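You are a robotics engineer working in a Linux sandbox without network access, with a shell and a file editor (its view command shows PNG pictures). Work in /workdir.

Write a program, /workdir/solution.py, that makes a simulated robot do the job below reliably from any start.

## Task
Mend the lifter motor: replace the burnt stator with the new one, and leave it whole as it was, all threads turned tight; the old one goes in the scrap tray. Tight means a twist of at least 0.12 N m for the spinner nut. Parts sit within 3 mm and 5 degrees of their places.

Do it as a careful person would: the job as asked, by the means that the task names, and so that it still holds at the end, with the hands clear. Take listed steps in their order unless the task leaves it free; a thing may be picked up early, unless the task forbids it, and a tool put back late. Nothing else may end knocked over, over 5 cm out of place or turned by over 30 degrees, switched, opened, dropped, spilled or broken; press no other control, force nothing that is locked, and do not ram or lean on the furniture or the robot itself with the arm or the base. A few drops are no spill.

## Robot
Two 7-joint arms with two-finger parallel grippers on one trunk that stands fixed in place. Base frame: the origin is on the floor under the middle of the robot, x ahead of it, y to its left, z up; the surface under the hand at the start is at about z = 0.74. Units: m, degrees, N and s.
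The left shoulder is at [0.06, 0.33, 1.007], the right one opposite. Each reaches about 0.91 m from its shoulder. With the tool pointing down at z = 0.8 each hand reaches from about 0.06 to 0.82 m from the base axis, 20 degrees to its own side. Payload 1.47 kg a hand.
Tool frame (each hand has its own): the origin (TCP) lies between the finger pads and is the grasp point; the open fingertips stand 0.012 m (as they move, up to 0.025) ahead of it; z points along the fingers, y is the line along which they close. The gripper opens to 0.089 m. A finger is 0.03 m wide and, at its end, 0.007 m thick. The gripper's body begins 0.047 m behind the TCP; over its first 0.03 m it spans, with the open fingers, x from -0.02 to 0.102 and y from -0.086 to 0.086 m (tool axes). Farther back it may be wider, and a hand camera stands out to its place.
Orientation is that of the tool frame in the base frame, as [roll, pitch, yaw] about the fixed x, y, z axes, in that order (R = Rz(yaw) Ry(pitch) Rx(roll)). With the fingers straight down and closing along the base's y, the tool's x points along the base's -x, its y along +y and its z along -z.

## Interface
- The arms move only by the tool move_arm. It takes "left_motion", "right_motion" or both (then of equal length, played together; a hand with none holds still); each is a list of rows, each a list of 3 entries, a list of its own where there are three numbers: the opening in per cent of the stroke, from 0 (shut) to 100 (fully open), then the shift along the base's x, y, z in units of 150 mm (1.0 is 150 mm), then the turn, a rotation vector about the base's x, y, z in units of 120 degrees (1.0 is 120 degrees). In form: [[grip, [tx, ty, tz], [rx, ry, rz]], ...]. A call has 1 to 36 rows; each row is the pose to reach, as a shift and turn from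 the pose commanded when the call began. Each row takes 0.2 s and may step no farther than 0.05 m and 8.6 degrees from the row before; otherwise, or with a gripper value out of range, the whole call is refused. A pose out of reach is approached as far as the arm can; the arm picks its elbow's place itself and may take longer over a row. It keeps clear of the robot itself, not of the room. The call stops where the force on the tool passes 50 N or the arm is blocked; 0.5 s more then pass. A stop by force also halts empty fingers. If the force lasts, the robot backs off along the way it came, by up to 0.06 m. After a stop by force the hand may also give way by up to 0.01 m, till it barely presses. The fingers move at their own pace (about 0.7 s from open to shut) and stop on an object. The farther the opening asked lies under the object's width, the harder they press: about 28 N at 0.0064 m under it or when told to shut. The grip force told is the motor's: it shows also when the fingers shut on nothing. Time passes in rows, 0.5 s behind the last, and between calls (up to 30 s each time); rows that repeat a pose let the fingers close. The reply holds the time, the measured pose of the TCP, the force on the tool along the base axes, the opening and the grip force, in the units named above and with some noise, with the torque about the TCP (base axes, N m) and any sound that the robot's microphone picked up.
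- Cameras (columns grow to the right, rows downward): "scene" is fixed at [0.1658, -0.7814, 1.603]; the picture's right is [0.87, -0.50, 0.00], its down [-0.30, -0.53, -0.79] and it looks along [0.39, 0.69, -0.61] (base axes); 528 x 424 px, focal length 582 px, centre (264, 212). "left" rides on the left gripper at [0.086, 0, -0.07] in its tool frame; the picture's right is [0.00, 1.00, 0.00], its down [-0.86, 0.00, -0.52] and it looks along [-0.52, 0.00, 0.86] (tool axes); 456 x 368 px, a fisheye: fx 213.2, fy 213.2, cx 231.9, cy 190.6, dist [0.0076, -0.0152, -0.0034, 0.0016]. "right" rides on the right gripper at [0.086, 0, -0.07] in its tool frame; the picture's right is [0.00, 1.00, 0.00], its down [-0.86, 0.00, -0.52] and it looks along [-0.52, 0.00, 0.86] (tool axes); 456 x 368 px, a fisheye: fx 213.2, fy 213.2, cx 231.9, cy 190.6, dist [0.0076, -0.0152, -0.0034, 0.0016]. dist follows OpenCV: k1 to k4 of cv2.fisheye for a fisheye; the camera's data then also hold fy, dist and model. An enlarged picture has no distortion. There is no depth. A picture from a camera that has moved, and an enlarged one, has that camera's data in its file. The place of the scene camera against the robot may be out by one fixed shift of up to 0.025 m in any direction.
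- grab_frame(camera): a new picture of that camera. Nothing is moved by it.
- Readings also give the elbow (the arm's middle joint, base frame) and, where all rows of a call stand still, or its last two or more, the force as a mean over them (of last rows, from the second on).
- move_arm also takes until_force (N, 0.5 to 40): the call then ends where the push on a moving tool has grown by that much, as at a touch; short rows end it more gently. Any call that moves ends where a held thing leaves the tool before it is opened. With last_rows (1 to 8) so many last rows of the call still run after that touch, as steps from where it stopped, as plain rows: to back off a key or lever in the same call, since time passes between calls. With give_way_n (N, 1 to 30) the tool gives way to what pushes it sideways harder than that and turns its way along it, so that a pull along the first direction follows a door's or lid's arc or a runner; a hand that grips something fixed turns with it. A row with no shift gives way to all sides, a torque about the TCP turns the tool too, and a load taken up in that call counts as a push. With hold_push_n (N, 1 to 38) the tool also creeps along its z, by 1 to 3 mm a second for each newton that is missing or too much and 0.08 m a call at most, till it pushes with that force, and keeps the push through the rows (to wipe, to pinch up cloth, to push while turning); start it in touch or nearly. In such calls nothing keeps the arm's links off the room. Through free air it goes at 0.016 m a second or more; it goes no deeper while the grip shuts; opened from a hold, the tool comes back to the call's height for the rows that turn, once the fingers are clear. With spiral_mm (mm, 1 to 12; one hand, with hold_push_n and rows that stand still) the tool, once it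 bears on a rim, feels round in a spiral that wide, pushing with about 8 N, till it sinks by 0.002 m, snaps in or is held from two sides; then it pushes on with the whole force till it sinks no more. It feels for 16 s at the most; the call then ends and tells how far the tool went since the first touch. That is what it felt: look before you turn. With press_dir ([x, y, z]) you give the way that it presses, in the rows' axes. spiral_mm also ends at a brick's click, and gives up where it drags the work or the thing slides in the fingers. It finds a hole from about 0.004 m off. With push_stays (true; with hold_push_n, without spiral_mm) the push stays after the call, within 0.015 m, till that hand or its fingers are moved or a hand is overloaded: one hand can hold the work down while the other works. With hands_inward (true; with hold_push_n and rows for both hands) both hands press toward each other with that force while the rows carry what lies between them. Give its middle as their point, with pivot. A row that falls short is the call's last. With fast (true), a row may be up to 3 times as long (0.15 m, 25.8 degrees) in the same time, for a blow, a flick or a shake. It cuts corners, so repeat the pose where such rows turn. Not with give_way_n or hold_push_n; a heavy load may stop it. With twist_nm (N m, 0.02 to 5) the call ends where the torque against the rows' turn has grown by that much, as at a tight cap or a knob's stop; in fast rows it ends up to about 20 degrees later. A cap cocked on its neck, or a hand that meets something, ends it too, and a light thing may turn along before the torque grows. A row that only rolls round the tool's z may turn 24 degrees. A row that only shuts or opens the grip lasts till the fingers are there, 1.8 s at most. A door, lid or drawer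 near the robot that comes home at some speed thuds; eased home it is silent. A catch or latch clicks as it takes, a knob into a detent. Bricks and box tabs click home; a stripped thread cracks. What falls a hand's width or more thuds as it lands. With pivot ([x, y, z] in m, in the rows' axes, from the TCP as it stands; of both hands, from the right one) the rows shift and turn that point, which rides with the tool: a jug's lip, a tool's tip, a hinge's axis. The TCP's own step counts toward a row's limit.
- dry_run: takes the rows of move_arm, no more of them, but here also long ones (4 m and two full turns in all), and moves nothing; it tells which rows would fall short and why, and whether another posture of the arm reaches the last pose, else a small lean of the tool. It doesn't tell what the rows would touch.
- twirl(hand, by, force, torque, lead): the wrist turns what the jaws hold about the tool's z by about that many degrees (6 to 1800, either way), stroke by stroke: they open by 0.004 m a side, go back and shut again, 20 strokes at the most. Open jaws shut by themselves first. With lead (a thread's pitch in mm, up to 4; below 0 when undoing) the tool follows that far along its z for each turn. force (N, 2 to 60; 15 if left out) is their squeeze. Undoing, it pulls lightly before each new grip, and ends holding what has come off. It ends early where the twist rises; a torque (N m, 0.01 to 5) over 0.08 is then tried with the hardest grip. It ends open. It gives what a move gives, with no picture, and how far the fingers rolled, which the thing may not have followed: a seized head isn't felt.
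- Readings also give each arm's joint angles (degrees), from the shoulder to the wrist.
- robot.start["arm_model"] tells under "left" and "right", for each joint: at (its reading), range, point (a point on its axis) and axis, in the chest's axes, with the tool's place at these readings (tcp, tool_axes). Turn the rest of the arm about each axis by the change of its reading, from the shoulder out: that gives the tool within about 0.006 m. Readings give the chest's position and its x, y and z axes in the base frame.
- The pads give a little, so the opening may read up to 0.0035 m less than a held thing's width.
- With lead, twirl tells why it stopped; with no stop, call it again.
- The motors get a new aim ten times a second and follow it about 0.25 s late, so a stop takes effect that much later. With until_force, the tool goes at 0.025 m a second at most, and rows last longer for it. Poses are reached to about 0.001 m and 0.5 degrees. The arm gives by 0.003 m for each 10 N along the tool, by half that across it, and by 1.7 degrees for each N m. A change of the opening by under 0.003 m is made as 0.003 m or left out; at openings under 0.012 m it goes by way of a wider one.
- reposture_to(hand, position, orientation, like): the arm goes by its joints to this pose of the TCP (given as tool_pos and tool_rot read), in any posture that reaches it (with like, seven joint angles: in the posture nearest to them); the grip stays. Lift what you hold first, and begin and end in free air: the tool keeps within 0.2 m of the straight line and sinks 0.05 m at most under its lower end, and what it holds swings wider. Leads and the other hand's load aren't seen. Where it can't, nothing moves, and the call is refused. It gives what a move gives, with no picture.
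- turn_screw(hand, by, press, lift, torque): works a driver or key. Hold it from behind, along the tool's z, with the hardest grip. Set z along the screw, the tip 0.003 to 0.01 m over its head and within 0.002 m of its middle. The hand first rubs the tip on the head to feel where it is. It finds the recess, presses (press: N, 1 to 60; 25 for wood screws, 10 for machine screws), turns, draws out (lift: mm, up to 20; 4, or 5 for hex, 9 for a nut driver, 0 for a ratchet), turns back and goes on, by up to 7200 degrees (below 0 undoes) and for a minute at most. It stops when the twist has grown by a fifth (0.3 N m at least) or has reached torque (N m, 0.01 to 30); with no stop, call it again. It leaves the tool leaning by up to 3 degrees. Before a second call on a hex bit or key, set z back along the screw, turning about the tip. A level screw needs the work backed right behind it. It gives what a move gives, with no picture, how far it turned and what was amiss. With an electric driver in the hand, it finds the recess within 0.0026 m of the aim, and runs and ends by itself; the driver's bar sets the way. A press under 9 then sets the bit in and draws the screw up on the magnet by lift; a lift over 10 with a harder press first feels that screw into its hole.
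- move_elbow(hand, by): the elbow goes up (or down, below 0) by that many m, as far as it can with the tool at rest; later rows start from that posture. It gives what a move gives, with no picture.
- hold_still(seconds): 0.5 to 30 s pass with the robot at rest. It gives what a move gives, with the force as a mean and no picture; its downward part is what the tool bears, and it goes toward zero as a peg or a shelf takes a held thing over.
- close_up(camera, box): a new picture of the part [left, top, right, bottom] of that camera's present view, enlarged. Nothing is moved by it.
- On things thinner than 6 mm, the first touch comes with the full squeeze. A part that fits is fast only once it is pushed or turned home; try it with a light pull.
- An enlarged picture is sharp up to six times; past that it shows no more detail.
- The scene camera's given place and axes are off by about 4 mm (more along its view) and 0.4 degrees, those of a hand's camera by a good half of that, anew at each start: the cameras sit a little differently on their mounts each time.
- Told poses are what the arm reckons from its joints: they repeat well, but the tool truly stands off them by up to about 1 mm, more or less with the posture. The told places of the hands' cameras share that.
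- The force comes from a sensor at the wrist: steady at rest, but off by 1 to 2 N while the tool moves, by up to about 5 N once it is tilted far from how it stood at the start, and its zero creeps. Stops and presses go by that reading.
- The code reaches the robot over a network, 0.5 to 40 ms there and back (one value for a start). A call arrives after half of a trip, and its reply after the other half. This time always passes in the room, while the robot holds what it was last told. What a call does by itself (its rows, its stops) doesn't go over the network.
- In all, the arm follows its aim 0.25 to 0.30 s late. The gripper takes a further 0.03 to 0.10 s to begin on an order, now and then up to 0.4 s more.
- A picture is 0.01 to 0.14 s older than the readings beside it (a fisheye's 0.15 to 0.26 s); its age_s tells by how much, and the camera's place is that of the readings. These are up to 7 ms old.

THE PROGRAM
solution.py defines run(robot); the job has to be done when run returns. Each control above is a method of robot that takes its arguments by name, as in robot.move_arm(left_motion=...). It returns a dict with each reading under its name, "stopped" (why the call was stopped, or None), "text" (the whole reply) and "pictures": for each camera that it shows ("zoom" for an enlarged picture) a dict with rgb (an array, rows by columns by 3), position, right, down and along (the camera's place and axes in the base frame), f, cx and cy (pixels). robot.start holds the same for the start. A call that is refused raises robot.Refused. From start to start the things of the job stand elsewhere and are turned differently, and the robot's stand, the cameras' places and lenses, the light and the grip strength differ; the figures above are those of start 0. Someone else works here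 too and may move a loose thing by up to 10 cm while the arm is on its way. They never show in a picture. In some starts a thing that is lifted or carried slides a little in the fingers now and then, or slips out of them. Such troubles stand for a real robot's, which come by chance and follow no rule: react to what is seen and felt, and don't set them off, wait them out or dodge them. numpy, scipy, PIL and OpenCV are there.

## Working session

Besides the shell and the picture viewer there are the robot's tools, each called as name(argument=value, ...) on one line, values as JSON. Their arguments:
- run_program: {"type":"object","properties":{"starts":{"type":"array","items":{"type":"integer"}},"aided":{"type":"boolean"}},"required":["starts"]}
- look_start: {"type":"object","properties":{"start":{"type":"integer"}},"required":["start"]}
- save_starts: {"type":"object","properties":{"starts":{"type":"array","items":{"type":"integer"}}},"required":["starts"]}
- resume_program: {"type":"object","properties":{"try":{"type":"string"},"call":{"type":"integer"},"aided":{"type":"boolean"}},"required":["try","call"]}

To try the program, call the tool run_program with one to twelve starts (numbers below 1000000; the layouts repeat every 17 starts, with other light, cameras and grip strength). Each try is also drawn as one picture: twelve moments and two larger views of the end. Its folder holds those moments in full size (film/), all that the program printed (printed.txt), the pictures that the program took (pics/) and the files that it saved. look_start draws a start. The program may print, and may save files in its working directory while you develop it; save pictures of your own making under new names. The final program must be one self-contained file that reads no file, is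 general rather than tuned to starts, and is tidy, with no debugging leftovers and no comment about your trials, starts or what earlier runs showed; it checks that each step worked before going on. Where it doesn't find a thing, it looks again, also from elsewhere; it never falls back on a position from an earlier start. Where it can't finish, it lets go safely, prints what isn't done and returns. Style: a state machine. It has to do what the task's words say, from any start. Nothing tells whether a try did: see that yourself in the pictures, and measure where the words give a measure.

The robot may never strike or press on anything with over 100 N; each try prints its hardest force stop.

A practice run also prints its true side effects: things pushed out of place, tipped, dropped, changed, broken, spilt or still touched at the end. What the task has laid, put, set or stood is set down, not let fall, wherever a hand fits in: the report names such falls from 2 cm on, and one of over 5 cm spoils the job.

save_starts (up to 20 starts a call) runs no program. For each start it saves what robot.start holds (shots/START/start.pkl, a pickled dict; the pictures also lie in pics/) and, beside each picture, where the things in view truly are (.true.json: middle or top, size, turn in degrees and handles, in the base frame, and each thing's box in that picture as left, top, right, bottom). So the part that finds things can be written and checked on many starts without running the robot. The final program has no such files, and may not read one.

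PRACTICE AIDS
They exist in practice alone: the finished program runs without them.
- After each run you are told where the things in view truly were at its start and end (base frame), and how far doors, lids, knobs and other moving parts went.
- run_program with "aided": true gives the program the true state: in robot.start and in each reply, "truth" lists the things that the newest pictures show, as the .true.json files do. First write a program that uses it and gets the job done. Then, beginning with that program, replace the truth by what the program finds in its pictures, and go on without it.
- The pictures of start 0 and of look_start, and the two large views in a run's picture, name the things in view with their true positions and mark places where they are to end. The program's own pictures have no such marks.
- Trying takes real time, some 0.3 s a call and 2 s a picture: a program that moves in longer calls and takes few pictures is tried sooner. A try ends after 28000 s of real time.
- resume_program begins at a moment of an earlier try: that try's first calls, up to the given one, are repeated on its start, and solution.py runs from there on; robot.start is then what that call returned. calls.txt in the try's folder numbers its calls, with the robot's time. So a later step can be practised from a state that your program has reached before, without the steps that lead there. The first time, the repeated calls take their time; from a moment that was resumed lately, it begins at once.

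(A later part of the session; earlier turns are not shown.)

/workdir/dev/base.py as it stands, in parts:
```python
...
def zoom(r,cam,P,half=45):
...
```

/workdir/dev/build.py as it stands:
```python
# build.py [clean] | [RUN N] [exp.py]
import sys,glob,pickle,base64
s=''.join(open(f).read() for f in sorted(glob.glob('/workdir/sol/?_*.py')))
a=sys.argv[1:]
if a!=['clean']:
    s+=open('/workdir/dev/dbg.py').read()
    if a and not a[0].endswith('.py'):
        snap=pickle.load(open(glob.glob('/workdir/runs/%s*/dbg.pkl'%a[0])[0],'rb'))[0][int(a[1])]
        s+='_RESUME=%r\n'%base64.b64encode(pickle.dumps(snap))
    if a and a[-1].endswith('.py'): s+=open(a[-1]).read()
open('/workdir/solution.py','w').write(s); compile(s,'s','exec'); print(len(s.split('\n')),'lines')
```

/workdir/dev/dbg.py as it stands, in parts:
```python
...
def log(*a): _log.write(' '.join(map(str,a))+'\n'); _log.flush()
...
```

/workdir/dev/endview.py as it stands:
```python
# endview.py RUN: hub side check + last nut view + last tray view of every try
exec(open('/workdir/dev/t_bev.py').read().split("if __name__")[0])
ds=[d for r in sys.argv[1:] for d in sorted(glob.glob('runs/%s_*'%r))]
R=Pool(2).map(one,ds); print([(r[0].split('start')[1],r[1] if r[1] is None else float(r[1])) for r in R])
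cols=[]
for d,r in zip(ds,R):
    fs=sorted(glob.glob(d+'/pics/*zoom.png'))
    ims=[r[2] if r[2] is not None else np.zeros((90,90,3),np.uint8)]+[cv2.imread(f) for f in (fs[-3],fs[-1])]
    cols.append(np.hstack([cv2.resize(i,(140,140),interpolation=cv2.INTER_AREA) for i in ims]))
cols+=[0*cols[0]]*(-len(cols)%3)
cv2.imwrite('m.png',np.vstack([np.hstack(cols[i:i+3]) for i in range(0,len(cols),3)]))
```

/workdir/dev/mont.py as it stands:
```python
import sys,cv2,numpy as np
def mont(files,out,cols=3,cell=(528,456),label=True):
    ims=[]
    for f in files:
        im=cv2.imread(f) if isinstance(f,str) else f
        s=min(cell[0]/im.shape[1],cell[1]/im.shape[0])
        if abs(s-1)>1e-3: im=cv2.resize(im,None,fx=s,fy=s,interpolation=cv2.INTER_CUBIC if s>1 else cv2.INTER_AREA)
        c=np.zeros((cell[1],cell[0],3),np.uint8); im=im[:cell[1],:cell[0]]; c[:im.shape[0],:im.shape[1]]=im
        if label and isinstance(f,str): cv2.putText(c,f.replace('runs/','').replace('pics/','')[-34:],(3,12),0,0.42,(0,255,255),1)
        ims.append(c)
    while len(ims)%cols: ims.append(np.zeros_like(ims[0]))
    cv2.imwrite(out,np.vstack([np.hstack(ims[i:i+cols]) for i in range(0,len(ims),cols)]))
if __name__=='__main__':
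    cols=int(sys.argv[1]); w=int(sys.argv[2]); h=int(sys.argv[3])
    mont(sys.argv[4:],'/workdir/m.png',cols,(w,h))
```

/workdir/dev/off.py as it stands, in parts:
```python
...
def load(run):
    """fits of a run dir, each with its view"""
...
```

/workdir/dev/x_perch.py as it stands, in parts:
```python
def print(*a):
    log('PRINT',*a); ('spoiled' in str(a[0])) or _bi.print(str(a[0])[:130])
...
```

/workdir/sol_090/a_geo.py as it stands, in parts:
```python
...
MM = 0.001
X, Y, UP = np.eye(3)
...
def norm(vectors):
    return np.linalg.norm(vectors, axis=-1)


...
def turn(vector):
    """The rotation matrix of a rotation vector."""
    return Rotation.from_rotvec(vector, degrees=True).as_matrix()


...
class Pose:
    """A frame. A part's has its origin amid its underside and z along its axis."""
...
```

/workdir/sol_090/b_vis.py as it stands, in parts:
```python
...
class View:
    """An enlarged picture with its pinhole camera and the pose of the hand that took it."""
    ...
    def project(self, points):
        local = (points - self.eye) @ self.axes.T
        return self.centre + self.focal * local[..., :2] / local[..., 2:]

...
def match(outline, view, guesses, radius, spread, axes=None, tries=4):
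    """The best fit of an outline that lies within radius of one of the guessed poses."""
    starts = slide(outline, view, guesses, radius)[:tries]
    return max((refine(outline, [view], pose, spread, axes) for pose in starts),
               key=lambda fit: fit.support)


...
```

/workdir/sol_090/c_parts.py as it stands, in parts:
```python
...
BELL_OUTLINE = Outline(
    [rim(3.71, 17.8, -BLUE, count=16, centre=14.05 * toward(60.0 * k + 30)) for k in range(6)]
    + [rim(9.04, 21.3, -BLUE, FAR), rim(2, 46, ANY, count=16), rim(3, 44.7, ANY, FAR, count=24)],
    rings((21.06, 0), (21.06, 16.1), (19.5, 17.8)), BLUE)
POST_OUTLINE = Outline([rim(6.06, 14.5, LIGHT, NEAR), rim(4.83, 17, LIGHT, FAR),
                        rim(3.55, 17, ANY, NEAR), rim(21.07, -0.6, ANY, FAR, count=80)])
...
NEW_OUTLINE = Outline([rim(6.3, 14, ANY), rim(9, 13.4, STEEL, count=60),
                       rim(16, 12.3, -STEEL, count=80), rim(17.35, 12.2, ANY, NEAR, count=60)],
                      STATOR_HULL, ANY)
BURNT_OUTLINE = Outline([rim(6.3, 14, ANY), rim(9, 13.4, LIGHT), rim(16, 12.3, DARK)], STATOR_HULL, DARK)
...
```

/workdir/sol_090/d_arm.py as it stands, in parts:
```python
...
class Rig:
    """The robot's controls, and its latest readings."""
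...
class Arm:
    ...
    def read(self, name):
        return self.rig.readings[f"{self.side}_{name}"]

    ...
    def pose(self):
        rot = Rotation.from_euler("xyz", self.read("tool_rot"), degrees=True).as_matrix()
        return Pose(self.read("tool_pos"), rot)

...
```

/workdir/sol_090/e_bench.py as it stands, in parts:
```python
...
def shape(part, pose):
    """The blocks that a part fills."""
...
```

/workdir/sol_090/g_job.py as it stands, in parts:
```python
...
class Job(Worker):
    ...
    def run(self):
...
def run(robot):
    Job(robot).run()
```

run_program(starts=[7400,7401,7402,7403,7404,7405,7406,7407,7408,7409,7410,7411])

```text
start 7400: the program ran to its end; ended at 814 s after 302 calls; force stops 0; side effects: none; picture: runs/090_start7400/film.png
truly, at the start (base frame, m): new stator middle [0.776, 0.071, 0.761], turned 101.0 degrees; lifter propeller middle [0.69, 0.08, 0.808], turned -90.0 degrees; propeller washer middle [0.69, 0.08, 0.816], turned -90.0 degrees; motor bell middle [0.69, 0.08, 0.804], turned -90.0 degrees; spinner nut middle [0.69, 0.08, 0.832], turned -90.0 degrees; scrap tray top [0.727, -0.155, 0.753], turned -16.0 degrees; motor boom middle [0.69, 0.146, 0.774], turned -90.0 degrees; scrap tray middle [0.727, -0.156, 0.761], turned -16.0 degrees; motor repair board middle [0.69, 0.08, 0.755], turned -90.0 degrees; orange crew t-shirt middle [0.449, -0.5, 0.77], its own corners (two of the hem, then the upper outer ends) [[0.371, -0.479, 0.742], [0.437, -0.529, 0.745], [0.436, -0.586, 0.741], [0.393, -0.411, 0.741]], the middle of its top edge [0.547, -0.525, 0.749], 18% lying open
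truly, at the end (base frame, m): new stator middle [0.69, 0.079, 0.785], turned 92.0 degrees; lifter propeller middle [0.69, 0.079, 0.808], turned -90.0 degrees; propeller washer middle [0.69, 0.079, 0.816], turned -82.0 degrees; motor bell middle [0.69, 0.08, 0.804], turned -149.0 degrees; spinner nut middle [0.69, 0.08, 0.832], turned 12.0 degrees; burnt stator middle [0.728, -0.159, 0.76], turned -45.0 degrees; scrap tray top [0.727, -0.157, 0.753], turned -15.0 degrees; orange crew t-shirt middle [0.449, -0.5, 0.77], its own corners (two of the hem, then the upper outer ends) [[0.371, -0.479, 0.742], [0.437, -0.529, 0.745], [0.436, -0.586, 0.741], [0.393, -0.411, 0.741]], the middle of its top edge [0.547, -0.525, 0.749], 18% lying open; motor boom middle [0.69, 0.145, 0.774], turned -90.0 degrees; scrap tray middle [0.727, -0.159, 0.761], turned -15.0 degrees; video plug middle [0.503, 0.708, 0.746], turned 90.0 degrees; motor repair board middle [0.69, 0.08, 0.755], turned -90.0 degrees
Setback while trying to fit the bell: the bell is no longer where it was.
The motor is mended, and the burnt stator lies in the scrap tray.

start 7401: the program ran to its end; ended at 861 s after 343 calls; force stops 0; side effects: none; picture: runs/090_start7401/film.png
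truly, at the start (base frame, m): new stator middle [0.723, 0.141, 0.761], turned 149.0 degrees; lifter propeller middle [0.64, 0.13, 0.808], turned -90.0 degrees; propeller washer middle [0.64, 0.13, 0.816], turned -90.0 degrees; motor bell middle [0.64, 0.13, 0.804], turned -90.0 degrees; spinner nut middle [0.64, 0.13, 0.832], turned -90.0 degrees; scrap tray top [0.67, -0.109, 0.753], turned 133.0 degrees; scrap tray middle [0.67, -0.111, 0.761], turned 133.0 degrees; motor boom middle [0.64, 0.195, 0.774], turned -90.0 degrees; motor repair board middle [0.64, 0.13, 0.755], turned -90.0 degrees; orange crew t-shirt middle [0.398, -0.45, 0.77], its own corners (two of the hem, then the upper outer ends) [[0.321, -0.429, 0.742], [0.387, -0.479, 0.745], [0.386, -0.536, 0.741], [0.343, -0.361, 0.741]], the middle of its top edge [0.497, -0.475, 0.749], 18% lying open
truly, at the end (base frame, m): new stator middle [0.64, 0.133, 0.787], turned 120.0 degrees; lifter propeller middle [0.64, 0.133, 0.81], turned -90.0 degrees; propeller washer middle [0.64, 0.133, 0.818], turned -84.0 degrees; motor bell middle [0.64, 0.133, 0.806], turned -91.0 degrees; spinner nut middle [0.64, 0.133, 0.834], turned -108.0 degrees; burnt stator middle [0.671, -0.112, 0.76], turned -47.0 degrees; scrap tray top [0.67, -0.111, 0.753], turned 133.0 degrees; orange crew t-shirt middle [0.398, -0.45, 0.77], its own corners (two of the hem, then the upper outer ends) [[0.321, -0.429, 0.742], [0.387, -0.479, 0.745], [0.386, -0.536, 0.741], [0.343, -0.361, 0.741]], the middle of its top edge [0.497, -0.475, 0.749], 18% lying open; motor boom middle [0.64, 0.198, 0.776], turned -90.0 degrees; motor repair board middle [0.641, 0.13, 0.755], turned -90.0 degrees; scrap tray middle [0.67, -0.112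, 0.761], turned 133.0 degrees
Setback while trying to lay the burnt stator in the scrap tray: the right arm stopped in row 6 (right hand): the held thing left the tool; the commanded pose is now the measured one.
Setback while trying to lay the burnt stator in the scrap tray: the right arm stopped in row 5 (right hand): the held thing left the tool; the commanded pose is now the measured one.
The motor is mended, and the burnt stator lies in the scrap tray.

start 7402: the program ran to its end; ended at 788 s after 283 calls; force stops 0; side effects: none; picture: runs/090_start7402/film.png
truly, at the start (base frame, m): new stator middle [0.745, -0.095, 0.761], turned -43.0 degrees; lifter propeller middle [0.69, 0.08, 0.808], turned -90.0 degrees; propeller washer middle [0.69, 0.08, 0.816], turned -90.0 degrees; motor bell middle [0.69, 0.08, 0.804], turned -90.0 degrees; spinner nut middle [0.69, 0.08, 0.832], turned -90.0 degrees; scrap tray top [0.784, 0.05, 0.758], turned 30.0 degrees
truly, at the end (base frame, m): lifter propeller middle [0.69, 0.079, 0.808], turned -90.0 degrees; propeller washer middle [0.69, 0.079, 0.816], turned -82.0 degrees; motor bell middle [0.69, 0.08, 0.804], turned -90.0 degrees; spinner nut middle [0.69, 0.08, 0.832], turned 14.0 degrees; burnt stator middle [0.784, 0.05, 0.765], turned -120.0 degrees; scrap tray top [0.784, 0.05, 0.758], turned 30.0 degrees; orange crew t-shirt middle [0.449, -0.5, 0.77], its own corners (two of the hem, then the upper outer ends) [[0.371, -0.479, 0.742], [0.437, -0.529, 0.745], [0.436, -0.586, 0.741], [0.393, -0.411, 0.741]], the middle of its top edge [0.547, -0.525, 0.749], 18% lying open; motor boom middle [0.69, 0.145, 0.774], turned -90.0 degrees; video plug middle [0.503, 0.708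, 0.746], turned 90.0 degrees; motor repair board middle [0.69, 0.08, 0.755], turned -90.0 degrees
The motor is mended, and the burnt stator lies in the scrap tray.

start 7403: the program ran to its end; ended at 768 s after 287 calls; force stops 0; side effects: none; picture: runs/090_start7403/film.png
truly, at the start (base frame, m): new stator middle [0.605, 0.034, 0.761], turned -66.0 degrees; lifter propeller middle [0.64, 0.18, 0.808], turned -90.0 degrees; propeller washer middle [0.64, 0.18, 0.816], turned -90.0 degrees; motor bell middle [0.64, 0.18, 0.804], turned -90.0 degrees; spinner nut middle [0.64, 0.18, 0.832], turned -90.0 degrees; scrap tray top [0.713, 0.096, 0.758], turned 170.0 degrees; motor boom middle [0.64, 0.245, 0.774], turned -90.0 degrees; motor repair board middle [0.64, 0.18, 0.755], turned -90.0 degrees; orange crew t-shirt middle [0.398, -0.4, 0.77], its own corners (two of the hem, then the upper outer ends) [[0.321, -0.379, 0.742], [0.387, -0.429, 0.745], [0.386, -0.486, 0.741], [0.343, -0.311, 0.741]], the middle of its top edge [0.497, -0.425, 0.749], 18% lying open; scrap tray middle [0.713, 0.096, 0.766], turned 170.0 degrees
truly, at the end (base frame, m): new stator middle [0.641, 0.18, 0.785], turned -60.0 degrees; lifter propeller middle [0.641, 0.18, 0.808], turned -90.0 degrees; propeller washer middle [0.64, 0.181, 0.816], turned -83.0 degrees; motor bell middle [0.64, 0.18, 0.804], turned -90.0 degrees; spinner nut middle [0.64, 0.18, 0.832], turned -53.0 degrees; burnt stator middle [0.714, 0.095, 0.765], turned -174.0 degrees; scrap tray top [0.713, 0.096, 0.758], turned 170.0 degrees; orange crew t-shirt middle [0.398, -0.4, 0.77], its own corners (two of the hem, then the upper outer ends) [[0.321, -0.379, 0.742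], [0.387, -0.429, 0.745], [0.386, -0.486, 0.741], [0.343, -0.311, 0.741]], the middle of its top edge [0.497, -0.425, 0.749], 18% lying open; motor boom middle [0.64, 0.246, 0.774], turned -90.0 degrees; motor repair board middle [0.64, 0.18, 0.755], turned -90.0 degrees; scrap tray middle [0.713, 0.096, 0.766], turned 170.0 degrees
The motor is mended, and the burnt stator lies in the scrap tray.

start 7404: the program ran to its end; ended at 842 s after 317 calls; force stops 0; side effects: none; picture: runs/090_start7404/film.png
truly, at the start (base frame, m): new stator middle [0.689, -0.152, 0.747], turned 95.0 degrees; lifter propeller middle [0.64, 0.08, 0.808], turned -90.0 degrees; propeller washer middle [0.64, 0.08, 0.816], turned -90.0 degrees; motor bell middle [0.64, 0.08, 0.804], turned -90.0 degrees; spinner nut middle [0.64, 0.08, 0.832], turned -90.0 degrees; scrap tray top [0.728, 0.124, 0.758], turned 179.0 degrees; motor repair board middle [0.64, 0.08, 0.755], turned -90.0 degrees; motor boom middle [0.64, 0.146, 0.774], turned -90.0 degrees; scrap tray middle [0.728, 0.124, 0.766], turned 179.0 degrees
truly, at the end (base frame, m): new stator middle [0.64, 0.08, 0.785], turned 30.0 degrees; lifter propeller middle [0.64, 0.08, 0.808], turned -89.0 degrees; propeller washer middle [0.64, 0.08, 0.816], turned -96.0 degrees; motor bell middle [0.64, 0.08, 0.804], turned 149.0 degrees; spinner nut middle [0.64, 0.08, 0.832], turned -23.0 degrees; burnt stator middle [0.729, 0.123, 0.765], turned -145.0 degrees; scrap tray top [0.728, 0.124, 0.758], turned 179.0 degrees; orange crew t-shirt middle [0.398, -0.5, 0.77], its own corners (two of the hem, then the upper outer ends) [[0.321, -0.479, 0.742], [0.387, -0.529, 0.745], [0.386, -0.586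, 0.741], [0.343, -0.411, 0.741]], the middle of its top edge [0.497, -0.525, 0.749], 18% lying open; motor boom middle [0.64, 0.146, 0.774], turned -90.0 degrees; motor repair board middle [0.641, 0.08, 0.755], turned -90.0 degrees; scrap tray middle [0.728, 0.124, 0.766], turned 179.0 degrees; video plug middle [0.454, 0.708, 0.746], turned 90.0 degrees
Setback while trying to fit the bell: the left arm stopped in row 5 (left hand): the held thing left the tool; the commanded pose is now the measured one.
The motor is mended, and the burnt stator lies in the scrap tray.

start 7405: the program ran to its end; ended at 768 s after 284 calls; force stops 0; side effects: none; picture: runs/090_start7405/film.png
truly, at the start (base frame, m): new stator middle [0.664, -0.051, 0.761], turned 103.0 degrees; lifter propeller middle [0.69, 0.08, 0.808], turned -90.0 degrees; propeller washer middle [0.69, 0.08, 0.816], turned -90.0 degrees; motor bell middle [0.69, 0.08, 0.804], turned -90.0 degrees; spinner nut middle [0.69, 0.08, 0.832], turned -90.0 degrees; scrap tray top [0.781, 0.115, 0.758], turned -143.0 degrees; motor boom middle [0.69, 0.146, 0.774], turned -90.0 degrees; motor repair board middle [0.69, 0.08, 0.755], turned -90.0 degrees; orange crew t-shirt middle [0.449, -0.5, 0.77], its own corners (two of the hem, then the upper outer ends) [[0.371, -0.479, 0.742], [0.437, -0.529, 0.745], [0.436, -0.586, 0.741], [0.393, -0.411, 0.741]], the middle of its top edge [0.547, -0.525, 0.749], 18% lying open; scrap tray middle [0.781, 0.115, 0.766], turned -143.0 degrees
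truly, at the end (base frame, m): lifter propeller middle [0.691, 0.08, 0.808], turned -90.0 degrees; propeller washer middle [0.691, 0.08, 0.816], turned -84.0 degrees; motor bell middle [0.69, 0.08, 0.804], turned -89.0 degrees; spinner nut middle [0.69, 0.08, 0.832], turned -87.0 degrees; burnt stator middle [0.782, 0.114, 0.765], turned -112.0 degrees; scrap tray top [0.782, 0.115, 0.758], turned -143.0 degrees; orange crew t-shirt middle [0.449, -0.5, 0.77], its own corners (two of the hem, then the upper outer ends) [[0.371, -0.479, 0.742], [0.437, -0.529, 0.745], [0.436, -0.586, 0.741], [0.393, -0.411, 0.741]], the middle of its top edge [0.547, -0.525, 0.749], 18% lying open; motor boom middle [0.69, 0.146, 0.774], turned -90.0 degrees; motor repair board middle [0.69, 0.08, 0.755], turned -90.0 degrees; video plug middle [0.503, 0.708, 0.746], turned 90.0 degrees
The motor is mended, and the burnt stator lies in the scrap tray.

start 7406: the program ran to its end; ended at 810 s after 308 calls; force stops 0; side effects: none; picture: runs/090_start7406/film.png
truly, at the start (base frame, m): new stator middle [0.715, 0.163, 0.761], turned -23.0 degrees; lifter propeller middle [0.64, 0.18, 0.808], turned -90.0 degrees; propeller washer middle [0.64, 0.18, 0.816], turned -90.0 degrees; motor bell middle [0.64, 0.18, 0.804], turned -90.0 degrees; spinner nut middle [0.64, 0.18, 0.832], turned -90.0 degrees; scrap tray top [0.677, -0.037, 0.756], turned 179.0 degrees; scrap tray middle [0.677, -0.04, 0.763], turned 179.0 degrees; motor repair board middle [0.64, 0.18, 0.755], turned -90.0 degrees
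truly, at the end (base frame, m): lifter propeller middle [0.641, 0.181, 0.808], turned -89.0 degrees; motor bell middle [0.64, 0.181, 0.804], turned -90.0 degrees; spinner nut middle [0.64, 0.181, 0.832], turned -9.0 degrees; burnt stator middle [0.677, -0.057, 0.757], turned 136.0 degrees; scrap tray top [0.677, -0.04, 0.755], turned 180.0 degrees; orange crew t-shirt middle [0.398, -0.4, 0.77], its own corners (two of the hem, then the upper outer ends) [[0.321, -0.379, 0.742], [0.387, -0.429, 0.745], [0.386, -0.486, 0.741], [0.343, -0.311, 0.741]], the middle of its top edge [0.497, -0.425, 0.749], 18% lying open; motor boom middle [0.64, 0.246, 0.774], turned -90.0 degrees; motor repair board middle [0.64, 0.18, 0.755], turned -90.0 degrees; scrap tray middle [0.677, -0.042, 0.762], turned 180.0 degrees
The motor is mended, and the burnt stator lies in the scrap tray.

start 7407: the program ran to its end; ended at 793 s after 303 calls; force stops 0; side effects: none; picture: runs/090_start7407/film.png
truly, at the start (base frame, m): new stator middle [0.737, 0.085, 0.761], turned 35.0 degrees; lifter propeller middle [0.64, 0.13, 0.808], turned -90.0 degrees; propeller washer middle [0.64, 0.13, 0.816], turned -90.0 degrees; motor bell middle [0.64, 0.13, 0.804], turned -90.0 degrees; spinner nut middle [0.64, 0.13, 0.832], turned -90.0 degrees; scrap tray top [0.644, -0.097, 0.754], turned -176.0 degrees; scrap tray middle [0.644, -0.099, 0.761], turned -176.0 degrees; motor repair board middle [0.64, 0.13, 0.755], turned -90.0 degrees
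truly, at the end (base frame, m): new stator middle [0.641, 0.131, 0.785], turned 61.0 degrees; lifter propeller middle [0.64, 0.131, 0.808], turned -89.0 degrees; propeller washer middle [0.64, 0.131, 0.816], turned -88.0 degrees; motor bell middle [0.64, 0.131, 0.804], turned -90.0 degrees; spinner nut middle [0.64, 0.131, 0.832], turned -30.0 degrees; burnt stator middle [0.644, -0.103, 0.759], turned 137.0 degrees; scrap tray top [0.644, -0.1, 0.753], turned -178.0 degrees; orange crew t-shirt middle [0.399, -0.45, 0.77], its own corners (two of the hem, then the upper outer ends) [[0.321, -0.429, 0.742], [0.387, -0.479, 0.745], [0.386, -0.536, 0.741], [0.343, -0.361, 0.741]], the middle of its top edge [0.497, -0.475, 0.749], 18% lying open; motor boom middle [0.64, 0.196, 0.774], turned -90.0 degrees; motor repair board middle [0.641, 0.13, 0.755], turned -90.0 degrees; scrap tray middle [0.644, -0.102, 0.761], turned -178.0 degrees
The motor is mended, and the burnt stator lies in the scrap tray.

start 7408: the program ran to its end; ended at 822 s after 302 calls; force stops 0; side effects: none; picture: runs/090_start7408/film.png
truly, at the start (base frame, m): new stator middle [0.682, -0.141, 0.755], turned 50.0 degrees; lifter propeller middle [0.69, 0.08, 0.808], turned -90.0 degrees; propeller washer middle [0.69, 0.08, 0.816], turned -90.0 degrees; motor bell middle [0.69, 0.08, 0.804], turned -90.0 degrees; spinner nut middle [0.69, 0.08, 0.832], turned -90.0 degrees; scrap tray top [0.769, -0.013, 0.758], turned 41.0 degrees; motor boom middle [0.69, 0.146, 0.774], turned -90.0 degrees; motor repair board middle [0.69, 0.08, 0.755], turned -90.0 degrees
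truly, at the end (base frame, m): new stator middle [0.69, 0.08, 0.785], turned -179.0 degrees; lifter propeller middle [0.69, 0.081, 0.808], turned -90.0 degrees; propeller washer middle [0.691, 0.08, 0.816], turned 87.0 degrees; motor bell middle [0.69, 0.081, 0.804], turned 148.0 degrees; spinner nut middle [0.69, 0.081, 0.832], turned -89.0 degrees; burnt stator middle [0.77, -0.013, 0.765], turned -109.0 degrees; scrap tray top [0.769, -0.013, 0.758], turned 41.0 degrees; orange crew t-shirt middle [0.449, -0.5, 0.77], its own corners (two of the hem, then the upper outer ends) [[0.371, -0.479, 0.742], [0.437, -0.529, 0.745], [0.436, -0.586, 0.741], [0.393, -0.411, 0.741]], the middle of its top edge [0.547, -0.525, 0.749], 18% lying open; motor boom middle [0.69, 0.146, 0.774], turned -90.0 degrees; motor repair board middle [0.69, 0.08, 0.755], turned -90.0 degrees; video plug middle [0.503, 0.708, 0.746], turned 90.0 degrees
Setback while trying to lift off the washer: on its way down, the left arm stopped in row 8 (left hand): the held thing left the tool; the commanded pose is now the measured one.
Setback while trying to fit the bell: the bell is no longer where it was.
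The motor is mended, and the burnt stator lies in the scrap tray.

start 7409: the program ran to its end; ended at 852 s after 292 calls; force stops 0; side effects: none; picture: runs/090_start7409/film.png
truly, at the start (base frame, m): new stator middle [0.777, 0.205, 0.761], turned -26.0 degrees; lifter propeller middle [0.69, 0.18, 0.808], turned -90.0 degrees; motor bell middle [0.69, 0.18, 0.804], turned -90.0 degrees; spinner nut middle [0.69, 0.18, 0.832], turned -90.0 degrees; scrap tray top [0.703, 0.013, 0.758], turned 84.0 degrees; scrap tray middle [0.703, 0.013, 0.766], turned 84.0 degrees; motor repair board middle [0.69, 0.18, 0.755], turned -90.0 degrees; orange crew t-shirt middle [0.448, -0.4, 0.77], its own corners (two of the hem, then the upper outer ends) [[0.371, -0.379, 0.742], [0.437, -0.429, 0.745], [0.436, -0.486, 0.741], [0.393, -0.311, 0.741]], the middle of its top edge [0.547, -0.425, 0.749], 18% lying open; motor boom middle [0.69, 0.246, 0.774], turned -90.0 degrees
truly, at the end (base frame, m): new stator middle [0.691, 0.181, 0.785], turned -30.0 degrees; lifter propeller middle [0.691, 0.181, 0.808], turned -89.0 degrees; motor bell middle [0.69, 0.181, 0.804], turned -90.0 degrees; spinner nut middle [0.69, 0.181, 0.832], turned -9.0 degrees; burnt stator middle [0.704, 0.014, 0.765], turned -81.0 degrees; scrap tray top [0.703, 0.013, 0.758], turned 84.0 degrees; orange crew t-shirt middle [0.448, -0.4, 0.77], its own corners (two of the hem, then the upper outer ends) [[0.371, -0.379, 0.742], [0.437, -0.429, 0.745], [0.436, -0.486, 0.741], [0.393, -0.311, 0.741]], the middle of its top edge [0.547, -0.425, 0.749], 18% lying open; motor boom middle [0.69, 0.246, 0.774], turned -90.0 degrees; motor repair board middle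 [0.69, 0.18, 0.755], turned -90.0 degrees
The motor is mended, and the burnt stator lies in the scrap tray.

start 7410: the program ran to its end; ended at 802 s after 299 calls; force stops 0; side effects: none; picture: runs/090_start7410/film.png
truly, at the start (base frame, m): new stator middle [0.596, -0.008, 0.761], turned -161.0 degrees; lifter propeller middle [0.64, 0.08, 0.808], turned -90.0 degrees; propeller washer middle [0.64, 0.08, 0.816], turned -90.0 degrees; motor bell middle [0.64, 0.08, 0.804], turned -90.0 degrees; spinner nut middle [0.64, 0.08, 0.832], turned -90.0 degrees; scrap tray top [0.598, -0.117, 0.758], turned 8.0 degrees; scrap tray middle [0.598, -0.117, 0.766], turned 8.0 degrees; motor repair board middle [0.64, 0.08, 0.755], turned -90.0 degrees; orange crew t-shirt middle [0.399, -0.5, 0.77], its own corners (two of the hem, then the upper outer ends) [[0.321, -0.479, 0.742], [0.387, -0.529, 0.745], [0.386, -0.586, 0.741], [0.343, -0.411, 0.741]], the middle of its top edge [0.497, -0.525, 0.749], 18% lying open; motor boom middle [0.64, 0.146, 0.774], turned -90.0 degrees
truly, at the end (base frame, m): new stator middle [0.64, 0.08, 0.785], turned -151.0 degrees; lifter propeller middle [0.641, 0.08, 0.808], turned -91.0 degrees; propeller washer middle [0.641, 0.08, 0.816], turned -157.0 degrees; motor bell middle [0.64, 0.08, 0.804], turned -89.0 degrees; spinner nut middle [0.64, 0.08, 0.832], turned 6.0 degrees; burnt stator middle [0.599, -0.118, 0.765], turned -142.0 degrees; scrap tray top [0.598, -0.117, 0.758], turned 8.0 degrees; orange crew t-shirt middle [0.399, -0.5, 0.77], its own corners (two of the hem, then the upper outer ends) [[0.321, -0.479, 0.742], [0.387, -0.529, 0.745], [0.386, -0.586, 0.741], [0.343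, -0.411, 0.741]], the middle of its top edge [0.497, -0.525, 0.749], 18% lying open; motor boom middle [0.64, 0.146, 0.774], turned -90.0 degrees; scrap tray middle [0.598, -0.117, 0.766], turned 8.0 degrees; motor repair board middle [0.64, 0.08, 0.755], turned -90.0 degrees; video plug middle [0.453, 0.708, 0.746], turned 90.0 degrees
The motor is mended, and the burnt stator lies in the scrap tray.

start 7411: the program ran to its end; ended at 800 s after 301 calls; force stops 0; side effects: none; picture: runs/090_start7411/film.png
truly, at the start (base frame, m): new stator middle [0.641, 0.005, 0.761], turned -170.0 degrees; lifter propeller middle [0.64, 0.13, 0.808], turned -90.0 degrees; propeller washer middle [0.64, 0.13, 0.816], turned -90.0 degrees; motor bell middle [0.64, 0.13, 0.804], turned -90.0 degrees; spinner nut middle [0.64, 0.13, 0.832], turned -90.0 degrees; scrap tray top [0.734, -0.065, 0.758], turned -19.0 degrees; motor boom middle [0.64, 0.196, 0.774], turned -90.0 degrees; motor repair board middle [0.64, 0.13, 0.755], turned -90.0 degrees; scrap tray middle [0.734, -0.065, 0.766], turned -19.0 degrees; orange crew t-shirt middle [0.399, -0.45, 0.77], its own corners (two of the hem, then the upper outer ends) [[0.321, -0.429, 0.742], [0.387, -0.479, 0.745], [0.386, -0.536, 0.741], [0.343, -0.361, 0.741]], the middle of its top edge [0.497, -0.475, 0.749], 18% lying open
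truly, at the end (base frame, m): new stator middle [0.641, 0.131, 0.785], turned -179.0 degrees; lifter propeller middle [0.641, 0.131, 0.808], turned -91.0 degrees; propeller washer middle [0.641, 0.131, 0.816], turned -81.0 degrees; motor bell middle [0.64, 0.131, 0.804], turned -90.0 degrees; spinner nut middle [0.64, 0.131, 0.832], turned -16.0 degrees; burnt stator middle [0.734, -0.063, 0.765], turned -49.0 degrees; scrap tray top [0.734, -0.064, 0.758], turned -19.0 degrees; orange crew t-shirt middle [0.399, -0.45, 0.77], its own corners (two of the hem, then the upper outer ends) [[0.321, -0.429, 0.742], [0.387, -0.479, 0.745], [0.386, -0.536, 0.741], [0.343, -0.361, 0.741]], the middle of its top edge [0.497, -0.475, 0.749], 18% lying open; motor boom middle [0.64, 0.196, 0.774], turned -90.0 degrees; motor repair board middle [0.64, 0.131, 0.755], turned -90.0 degrees
The motor is mended, and the burnt stator lies in the scrap tray.
```

```bash
cd /workdir && python dev/endview.py 090 && cp m.png m_end.png; ls runs/090_start7401; grep -nE "stopped|heard" runs/090_start7401/calls.txt | head -5; sed -n 118,150p runs/090_start7401/calls.txt | cut -c1-160
```

```text
[('7400', 0.17), ('7401', 0.12), ('7402', 0.08), ('7403', 0.15), ('7404', 0.18), ('7405', 0.22), ('7406', 0.17), ('7407', 0.25), ('7408', 0.13), ('7409', 0.15), ('7410', 0.13), ('7411', 0.28)]
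calls.txt
film
film.png
pics
printed.txt
solution.py
118 362.4 s move_arm
119 364.5 s move_arm
120 364.6 s close_up
121 367.6 s move_arm
122 371.6 s move_arm
123 371.6 s close_up
124 373.1 s move_arm
125 377.0 s move_arm
126 378.6 s move_arm
127 380.3 s move_arm
128 382.3 s move_arm
129 383.9 s move_arm
130 386.9 s move_arm
131 389.0 s move_arm
132 389.1 s close_up
133 391.4 s move_arm
134 391.4 s close_up
135 393.6 s move_arm
136 393.7 s close_up
137 395.9 s move_arm
138 399.0 s move_arm
139 399.1 s close_up
140 403.0 s move_arm
141 403.1 s close_up
142 404.5 s move_arm
143 407.2 s move_arm
144 407.2 s close_up
145 411.1 s move_arm
146 412.6 s move_arm
147 413.9 s move_arm
148 417.2 s move_arm
149 419.4 s move_arm
150 419.4 s close_up
```

View /workdir/m_end.png

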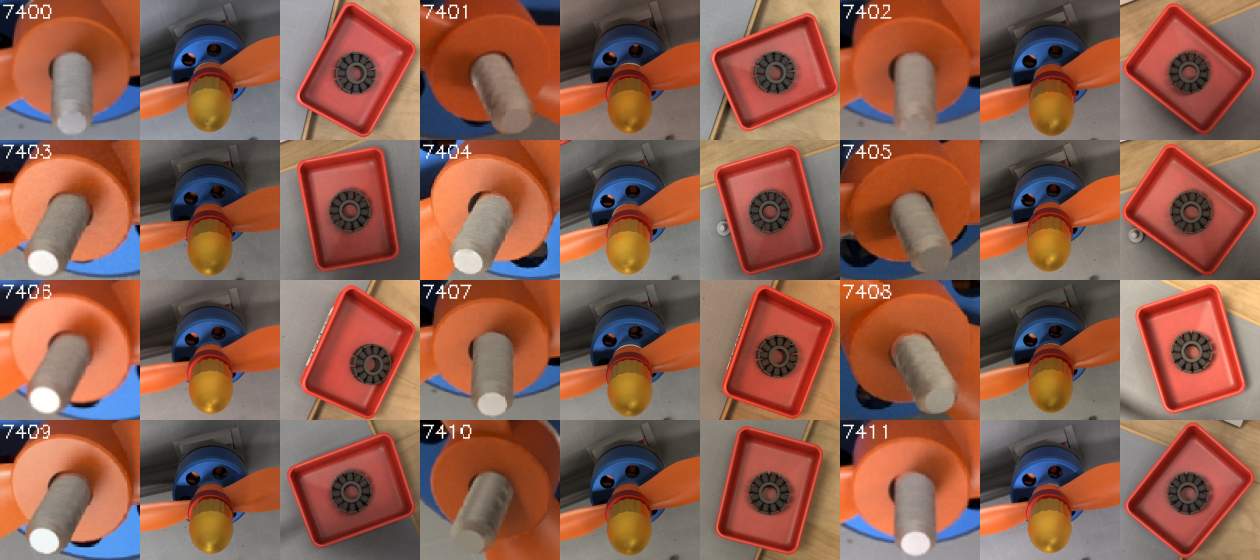

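```bash
cd /workdir && cat > dev/x_boom.py <<'E'
def _EXPERIMENT(j):
    last=[None]; c0=Rig.call
    def c(self,control,**kw):
        r=c0(self,control,**kw); o=_T.get('motor boom')
        if o:
            p=np.array(o['centre'])
            if last[0] is None or norm(p-last[0])>0.0007: log('BOOM',_N[0],p,o.get('tilt')); last[0]=p
        return r
    Rig.call=c
    j.run()
E
python dev/build.py dev/x_boom.py
```

```text
2092 lines
```

run_program(starts=[7401], aided=true)

```text
start 7401: the program ran to its end; ended at 806 s after 305 calls; force stops 0; side effects: none; picture: runs/091_start7401/film.png
truly, at the start (base frame, m): new stator middle [0.723, 0.141, 0.761], turned 149.0 degrees; lifter propeller middle [0.64, 0.13, 0.808], turned -90.0 degrees; propeller washer middle [0.64, 0.13, 0.816], turned -90.0 degrees; motor bell middle [0.64, 0.13, 0.804], turned -90.0 degrees; spinner nut middle [0.64, 0.13, 0.832], turned -90.0 degrees; scrap tray top [0.67, -0.109, 0.753], turned 133.0 degrees; scrap tray middle [0.67, -0.111, 0.761], turned 133.0 degrees; motor boom middle [0.64, 0.195, 0.774], turned -90.0 degrees; motor repair board middle [0.64, 0.13, 0.755], turned -90.0 degrees; orange crew t-shirt middle [0.398, -0.45, 0.77], its own corners (two of the hem, then the upper outer ends) [[0.321, -0.429, 0.742], [0.387, -0.479, 0.745], [0.386, -0.536, 0.741], [0.343, -0.361, 0.741]], the middle of its top edge [0.497, -0.475, 0.749], 18% lying open
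truly, at the end (base frame, m): new stator middle [0.64, 0.13, 0.785], turned 120.0 degrees; lifter propeller middle [0.64, 0.13, 0.808], turned -89.0 degrees; propeller washer middle [0.641, 0.131, 0.816], turned -89.0 degrees; motor bell middle [0.64, 0.13, 0.804], turned -89.0 degrees; spinner nut middle [0.64, 0.13, 0.832], turned -19.0 degrees; burnt stator middle [0.671, -0.112, 0.76], turned -78.0 degrees; scrap tray top [0.67, -0.111, 0.753], turned 133.0 degrees; orange crew t-shirt middle [0.398, -0.45, 0.77], its own corners (two of the hem, then the upper outer ends) [[0.321, -0.429, 0.742], [0.387, -0.479, 0.745], [0.386, -0.536, 0.741], [0.343, -0.361, 0.741]], the middle of its top edge [0.497, -0.475, 0.749], 18% lying open; motor boom middle [0.64, 0.196, 0.774], turned -90.0 degrees; motor repair board middle [0.641, 0.13, 0.755], turned -90.0 degrees; scrap tray middle [0.67, -0.112, 0.761], turned 133.0 degrees
The motor is mended, and the burnt stator lies in the scrap tray.
```

```bash
cd /workdir && python - <<'E'
import glob,subprocess
d='runs/090_start7401'
calls=[int(l.split()[0]) for l in open(d+'/calls.txt') if 'close_up' in l]
pics=dict(zip(calls,sorted(glob.glob(d+'/pics/*zoom.png'))))
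sel=[c for c in calls if 100<c<200]; print(sel)
subprocess.run(['python','dev/mont.py','8','190','190']+[pics[c] for c in sel][:40])
E
```

```text
[102, 114, 120, 123, 132, 134, 136, 139, 141, 144, 150, 152, 154, 156, 159, 162, 168, 171, 177, 179, 182, 187, 189, 194, 196, 198]
```

View /workdir/m.png

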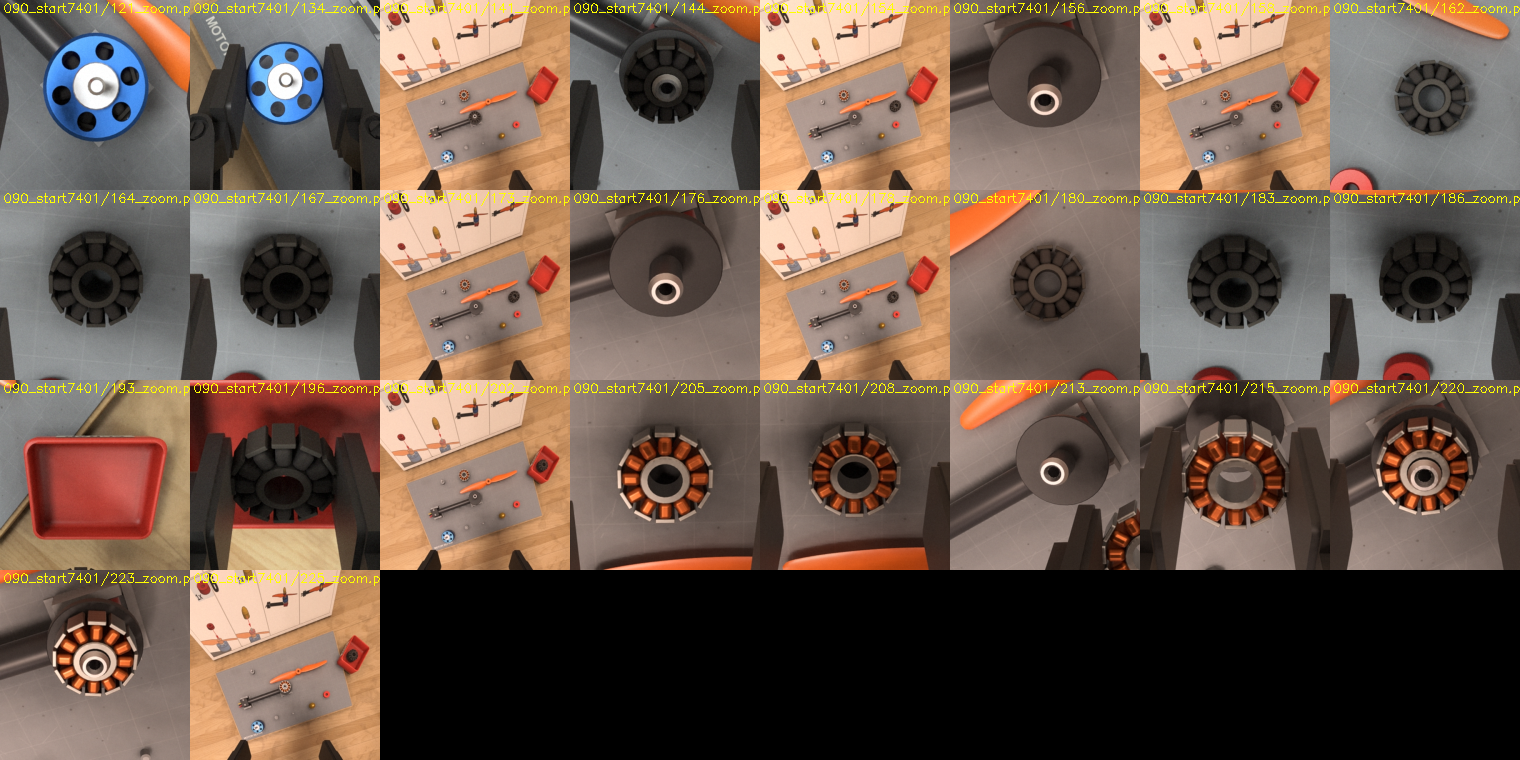

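```bash
cd /workdir && cat > dev/t_boom.py <<'E'
exec(open('/workdir/dev/off.py').read())
d='/workdir/runs/090_start7401'
calls=[int(l.split()[0]) for l in open(d+'/calls.txt') if 'close_up' in l]
motor=Pose((0.640,0.130,0.778))
for c,f in zip(calls,sorted(glob.glob(d+'/pics/*zoom.png'))):
    p=json.load(open(f[:-3]+'json')); p['rgb']=cv2.imread(f)[:,:,::-1]; eye=np.array(p['position']); v=View(p,eye,None)
    px=v.project(motor.pos+0.02*UP)
    if norm(px-v.centre)>0.25*p['rgb'].shape[0] or p['f']<600 or c<20: continue
    best=None
    for nm,o,h,sp in (('post',POST_OUTLINE,0,(0,)),('new',NEW_OUTLINE,0,(0,)),('burnt',BURNT_OUTLINE,0,(0,)),('bell',BELL_OUTLINE,0.003,(0,-20,20))):
        g=match(o,v,[Pose(motor.pos+h*UP,turn(s*UP)) for s in sp],0.012,np.array([0.003,0.003,0.003,1,1,8*(nm=='bell')]))
        if best is None or g.support>best[0]: best=(g.support,nm,np.round((g.pose.pos-h*UP-motor.pos)/MM,1))
    print(c,f[-12:-9],'%.2f'%best[0],best[1],best[2],'eye',np.round(eye-motor.pos,2))
E
python dev/t_boom.py
```

```text
34 041 0.47 post [11.1  7.9  0.8] eye [ 0.08 -0.02  0.18]
35 042 0.47 post [11.1  7.9  1. ] eye [ 0.08 -0.02  0.18]
42 052 0.48 post [11.2  7.9  1.5] eye [ 0.08 -0.02  0.18]
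43 053 0.46 post [11.1  7.7  1.5] eye [ 0.08 -0.02  0.18]
48 059 0.42 post [10.8  8.4  0.6] eye [ 0.08 -0.02  0.18]
49 060 0.38 post [10.6  8.5  0.3] eye [ 0.08 -0.02  0.18]
64 078 0.50 bell [-1.2  2.2 -1.2] eye [ 0.08 -0.02  0.17]
79 095 0.58 bell [ 0.1  3.  -1.2] eye [-0.   -0.08  0.16]
134 156 0.99 post [-0.   2.3 -0.8] eye [ 0.08 -0.03  0.17]
152 176 0.99 post [-0.1  2.4 -0.7] eye [ 0.08 -0.03  0.17]
196 223 0.86 new [-0.3  2.2 -1.9] eye [ 0.08 -0.03  0.17]
204 231 0.92 new [ 0.   2.2 -1.5] eye [ 0.08 -0.03  0.14]
211 238 0.88 new [-0.3  2.6 -2. ] eye [ 0.08 -0.03  0.17]
234 262 0.89 bell [-0.2  1.8 -0.6] eye [ 0.08 -0.02  0.16]
238 267 0.86 bell [-0.2  1.8 -0.2] eye [ 0.08 -0.03  0.16]
259 289 0.14 bell [ 0.9  3.1 -0.6] eye [-0.   -0.08  0.16]
262 292 0.22 bell [ 1.2  3.2 -1.3] eye [ 0.   -0.08  0.15]
264 294 0.26 bell [ 1.1  3.4 -1.3] eye [-0.   -0.08  0.15]
270 300 0.60 bell [ 0.9  3.1 -1. ] eye [-0.   -0.09  0.17]
273 303 0.55 bell [-0.4  2.1 -1.6] eye [ 0.08 -0.03  0.17]
289 320 0.29 post [-11.4  -1.4  -0.6] eye [0.08 0.02 0.16]
294 325 0.40 bell [-0.4  1.1 -1.2] eye [0.08 0.02 0.16]
296 327 0.51 bell [-0.3  2.  -1.1] eye [ 0.08 -0.03  0.17]
311 343 0.31 post [-14.2   4.7  -0. ] eye [ 0.08 -0.02  0.16]
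317 350 0.28 bell [-1.3  3.2 -1.3] eye [ 0.08 -0.02  0.19]
321 354 0.52 post [14.6  4.8  1. ] eye [ 0.08 -0.02  0.19]
322 355 0.26 bell [-1.4  3.1 -1.5] eye [ 0.08 -0.02  0.19]
329 363 0.41 bell [-0.7  3.  -1.1] eye [ 0.08 -0.02  0.19]
330 364 0.29 bell [-0.9  3.  -1.3] eye [ 0.08 -0.02  0.19]
338 373 0.39 bell [-0.8  3.5 -1.3] eye [ 0.08 -0.03  0.18]
339 374 0.27 post [ 6.1  6.6 -1.7] eye [ 0.08 -0.03  0.18]
```

```bash
cd /workdir && sed -i 's/090_start7401/091_start7401/' dev/t_boom.py && python dev/t_boom.py | sed -n '1,12p'; grep -nE "twirl|BOOM" runs/091_start7401/log.txt | cut -c1-330 | head; sed -n 40,64p runs/090_start7401/calls.txt | tr '\n' ';'
```

```text
34 041 0.47 post [11.1  7.5  0.8] eye [ 0.08 -0.02  0.18]
35 042 0.46 post [11.   7.6  1.1] eye [ 0.08 -0.02  0.18]
41 051 0.46 post [10.8  8.   1.1] eye [ 0.08 -0.02  0.18]
42 052 0.48 post [11.1  7.8  1.8] eye [ 0.08 -0.02  0.18]
48 059 0.42 bell [-1.4  0.8 -2.5] eye [ 0.08 -0.02  0.18]
49 060 0.44 post [10.6  7.8  0.6] eye [ 0.08 -0.02  0.18]
65 080 0.51 bell [-1.3  0.4 -2.9] eye [ 0.08 -0.02  0.17]
80 096 0.62 bell [ 0.1  1.6 -2.8] eye [-0.   -0.09  0.16]
163 188 0.87 new [-0.1  0.8 -3.4] eye [ 0.08 -0.03  0.17]
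187 213 0.87 bell [-0.3  0.9 -2. ] eye [ 0.08 -0.02  0.16]
191 217 0.87 bell [-0.4  1.2 -2.1] eye [ 0.08 -0.03  0.16]
212 239 0.13 bell [ 1.   1.4 -2.1] eye [-0.   -0.09  0.16]
3:BOOM 1 [0.64  0.195 0.774] 0
39:  37 c<twirl<unscrew L 0 [0.6392, 0.1306, 0.851] [-179.9, 0.4, 165.2] J7 171.7 E1.21 F [-0.04, -0.11, 0.38] g 0.0296 {'by': -1080, 'force': 30, 'torque': 0.6}  ['fingers rolled: -1080.0', 'strokes: 7']
40:BOOM 37 [0.64  0.196 0.774] 0
49:  45 c<twirl<unscrew L 0 [0.6396, 0.1299, 0.8523] [-179.8, 0.1, 120.2] J7 130.9 E1.22 F [-0.22, 0.23, 0.39] g 0.0296 {'by': np.float64(-675.3823859732893), 'force': 30, 'torque': 0.6}  ['fingers rolled: -675.0', 'strokes: 5']
58:  52 c<twirl<unscrew L 0 [0.6414, 0.1303, 0.86] [-179.7, 0.1, 154.8] J7 163.1 E1.21 F [-0.2, -0.2, 0.3] g 0.02 {'by': -900, 'force': 30, 'lead': -1.0} STOP it has come off its thread and is still held ['fingers rolled: -530.0', 'strokes: 4']
59:BOOM 52 [0.64  0.195 0.774] 0
122:BOOM 106 [0.641 0.196 0.774] 0
227:BOOM 194 [0.641 0.195 0.774] 0
229:BOOM 195 [0.641 0.196 0.774] 0
257:BOOM 215 [0.641 0.196 0.775] 0
40 128.1 s move_arm;41 131.4 s move_arm;42 131.5 s close_up;43 131.7 s close_up;44 135.9 s move_arm;45 184.8 s twirl;46 186.2 s move_arm;47 188.5 s move_arm;48 188.6 s close_up;49 188.8 s close_up;50 193.3 s move_arm;51 215.6 s twirl;52 216.9 s move_arm;53 218.7 s move_arm;54 220.6 s move_arm;55 223.8 s move_arm;56 228.3 s move_arm;57 228.4 s close_up;58 232.7 s move_arm;59 234.2 s move_arm;60 236.0 s move_arm;61 240.5 s move_arm;62 240.6 s close_up;63 243.2 s move_arm;64 243.2 s close_up;
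```

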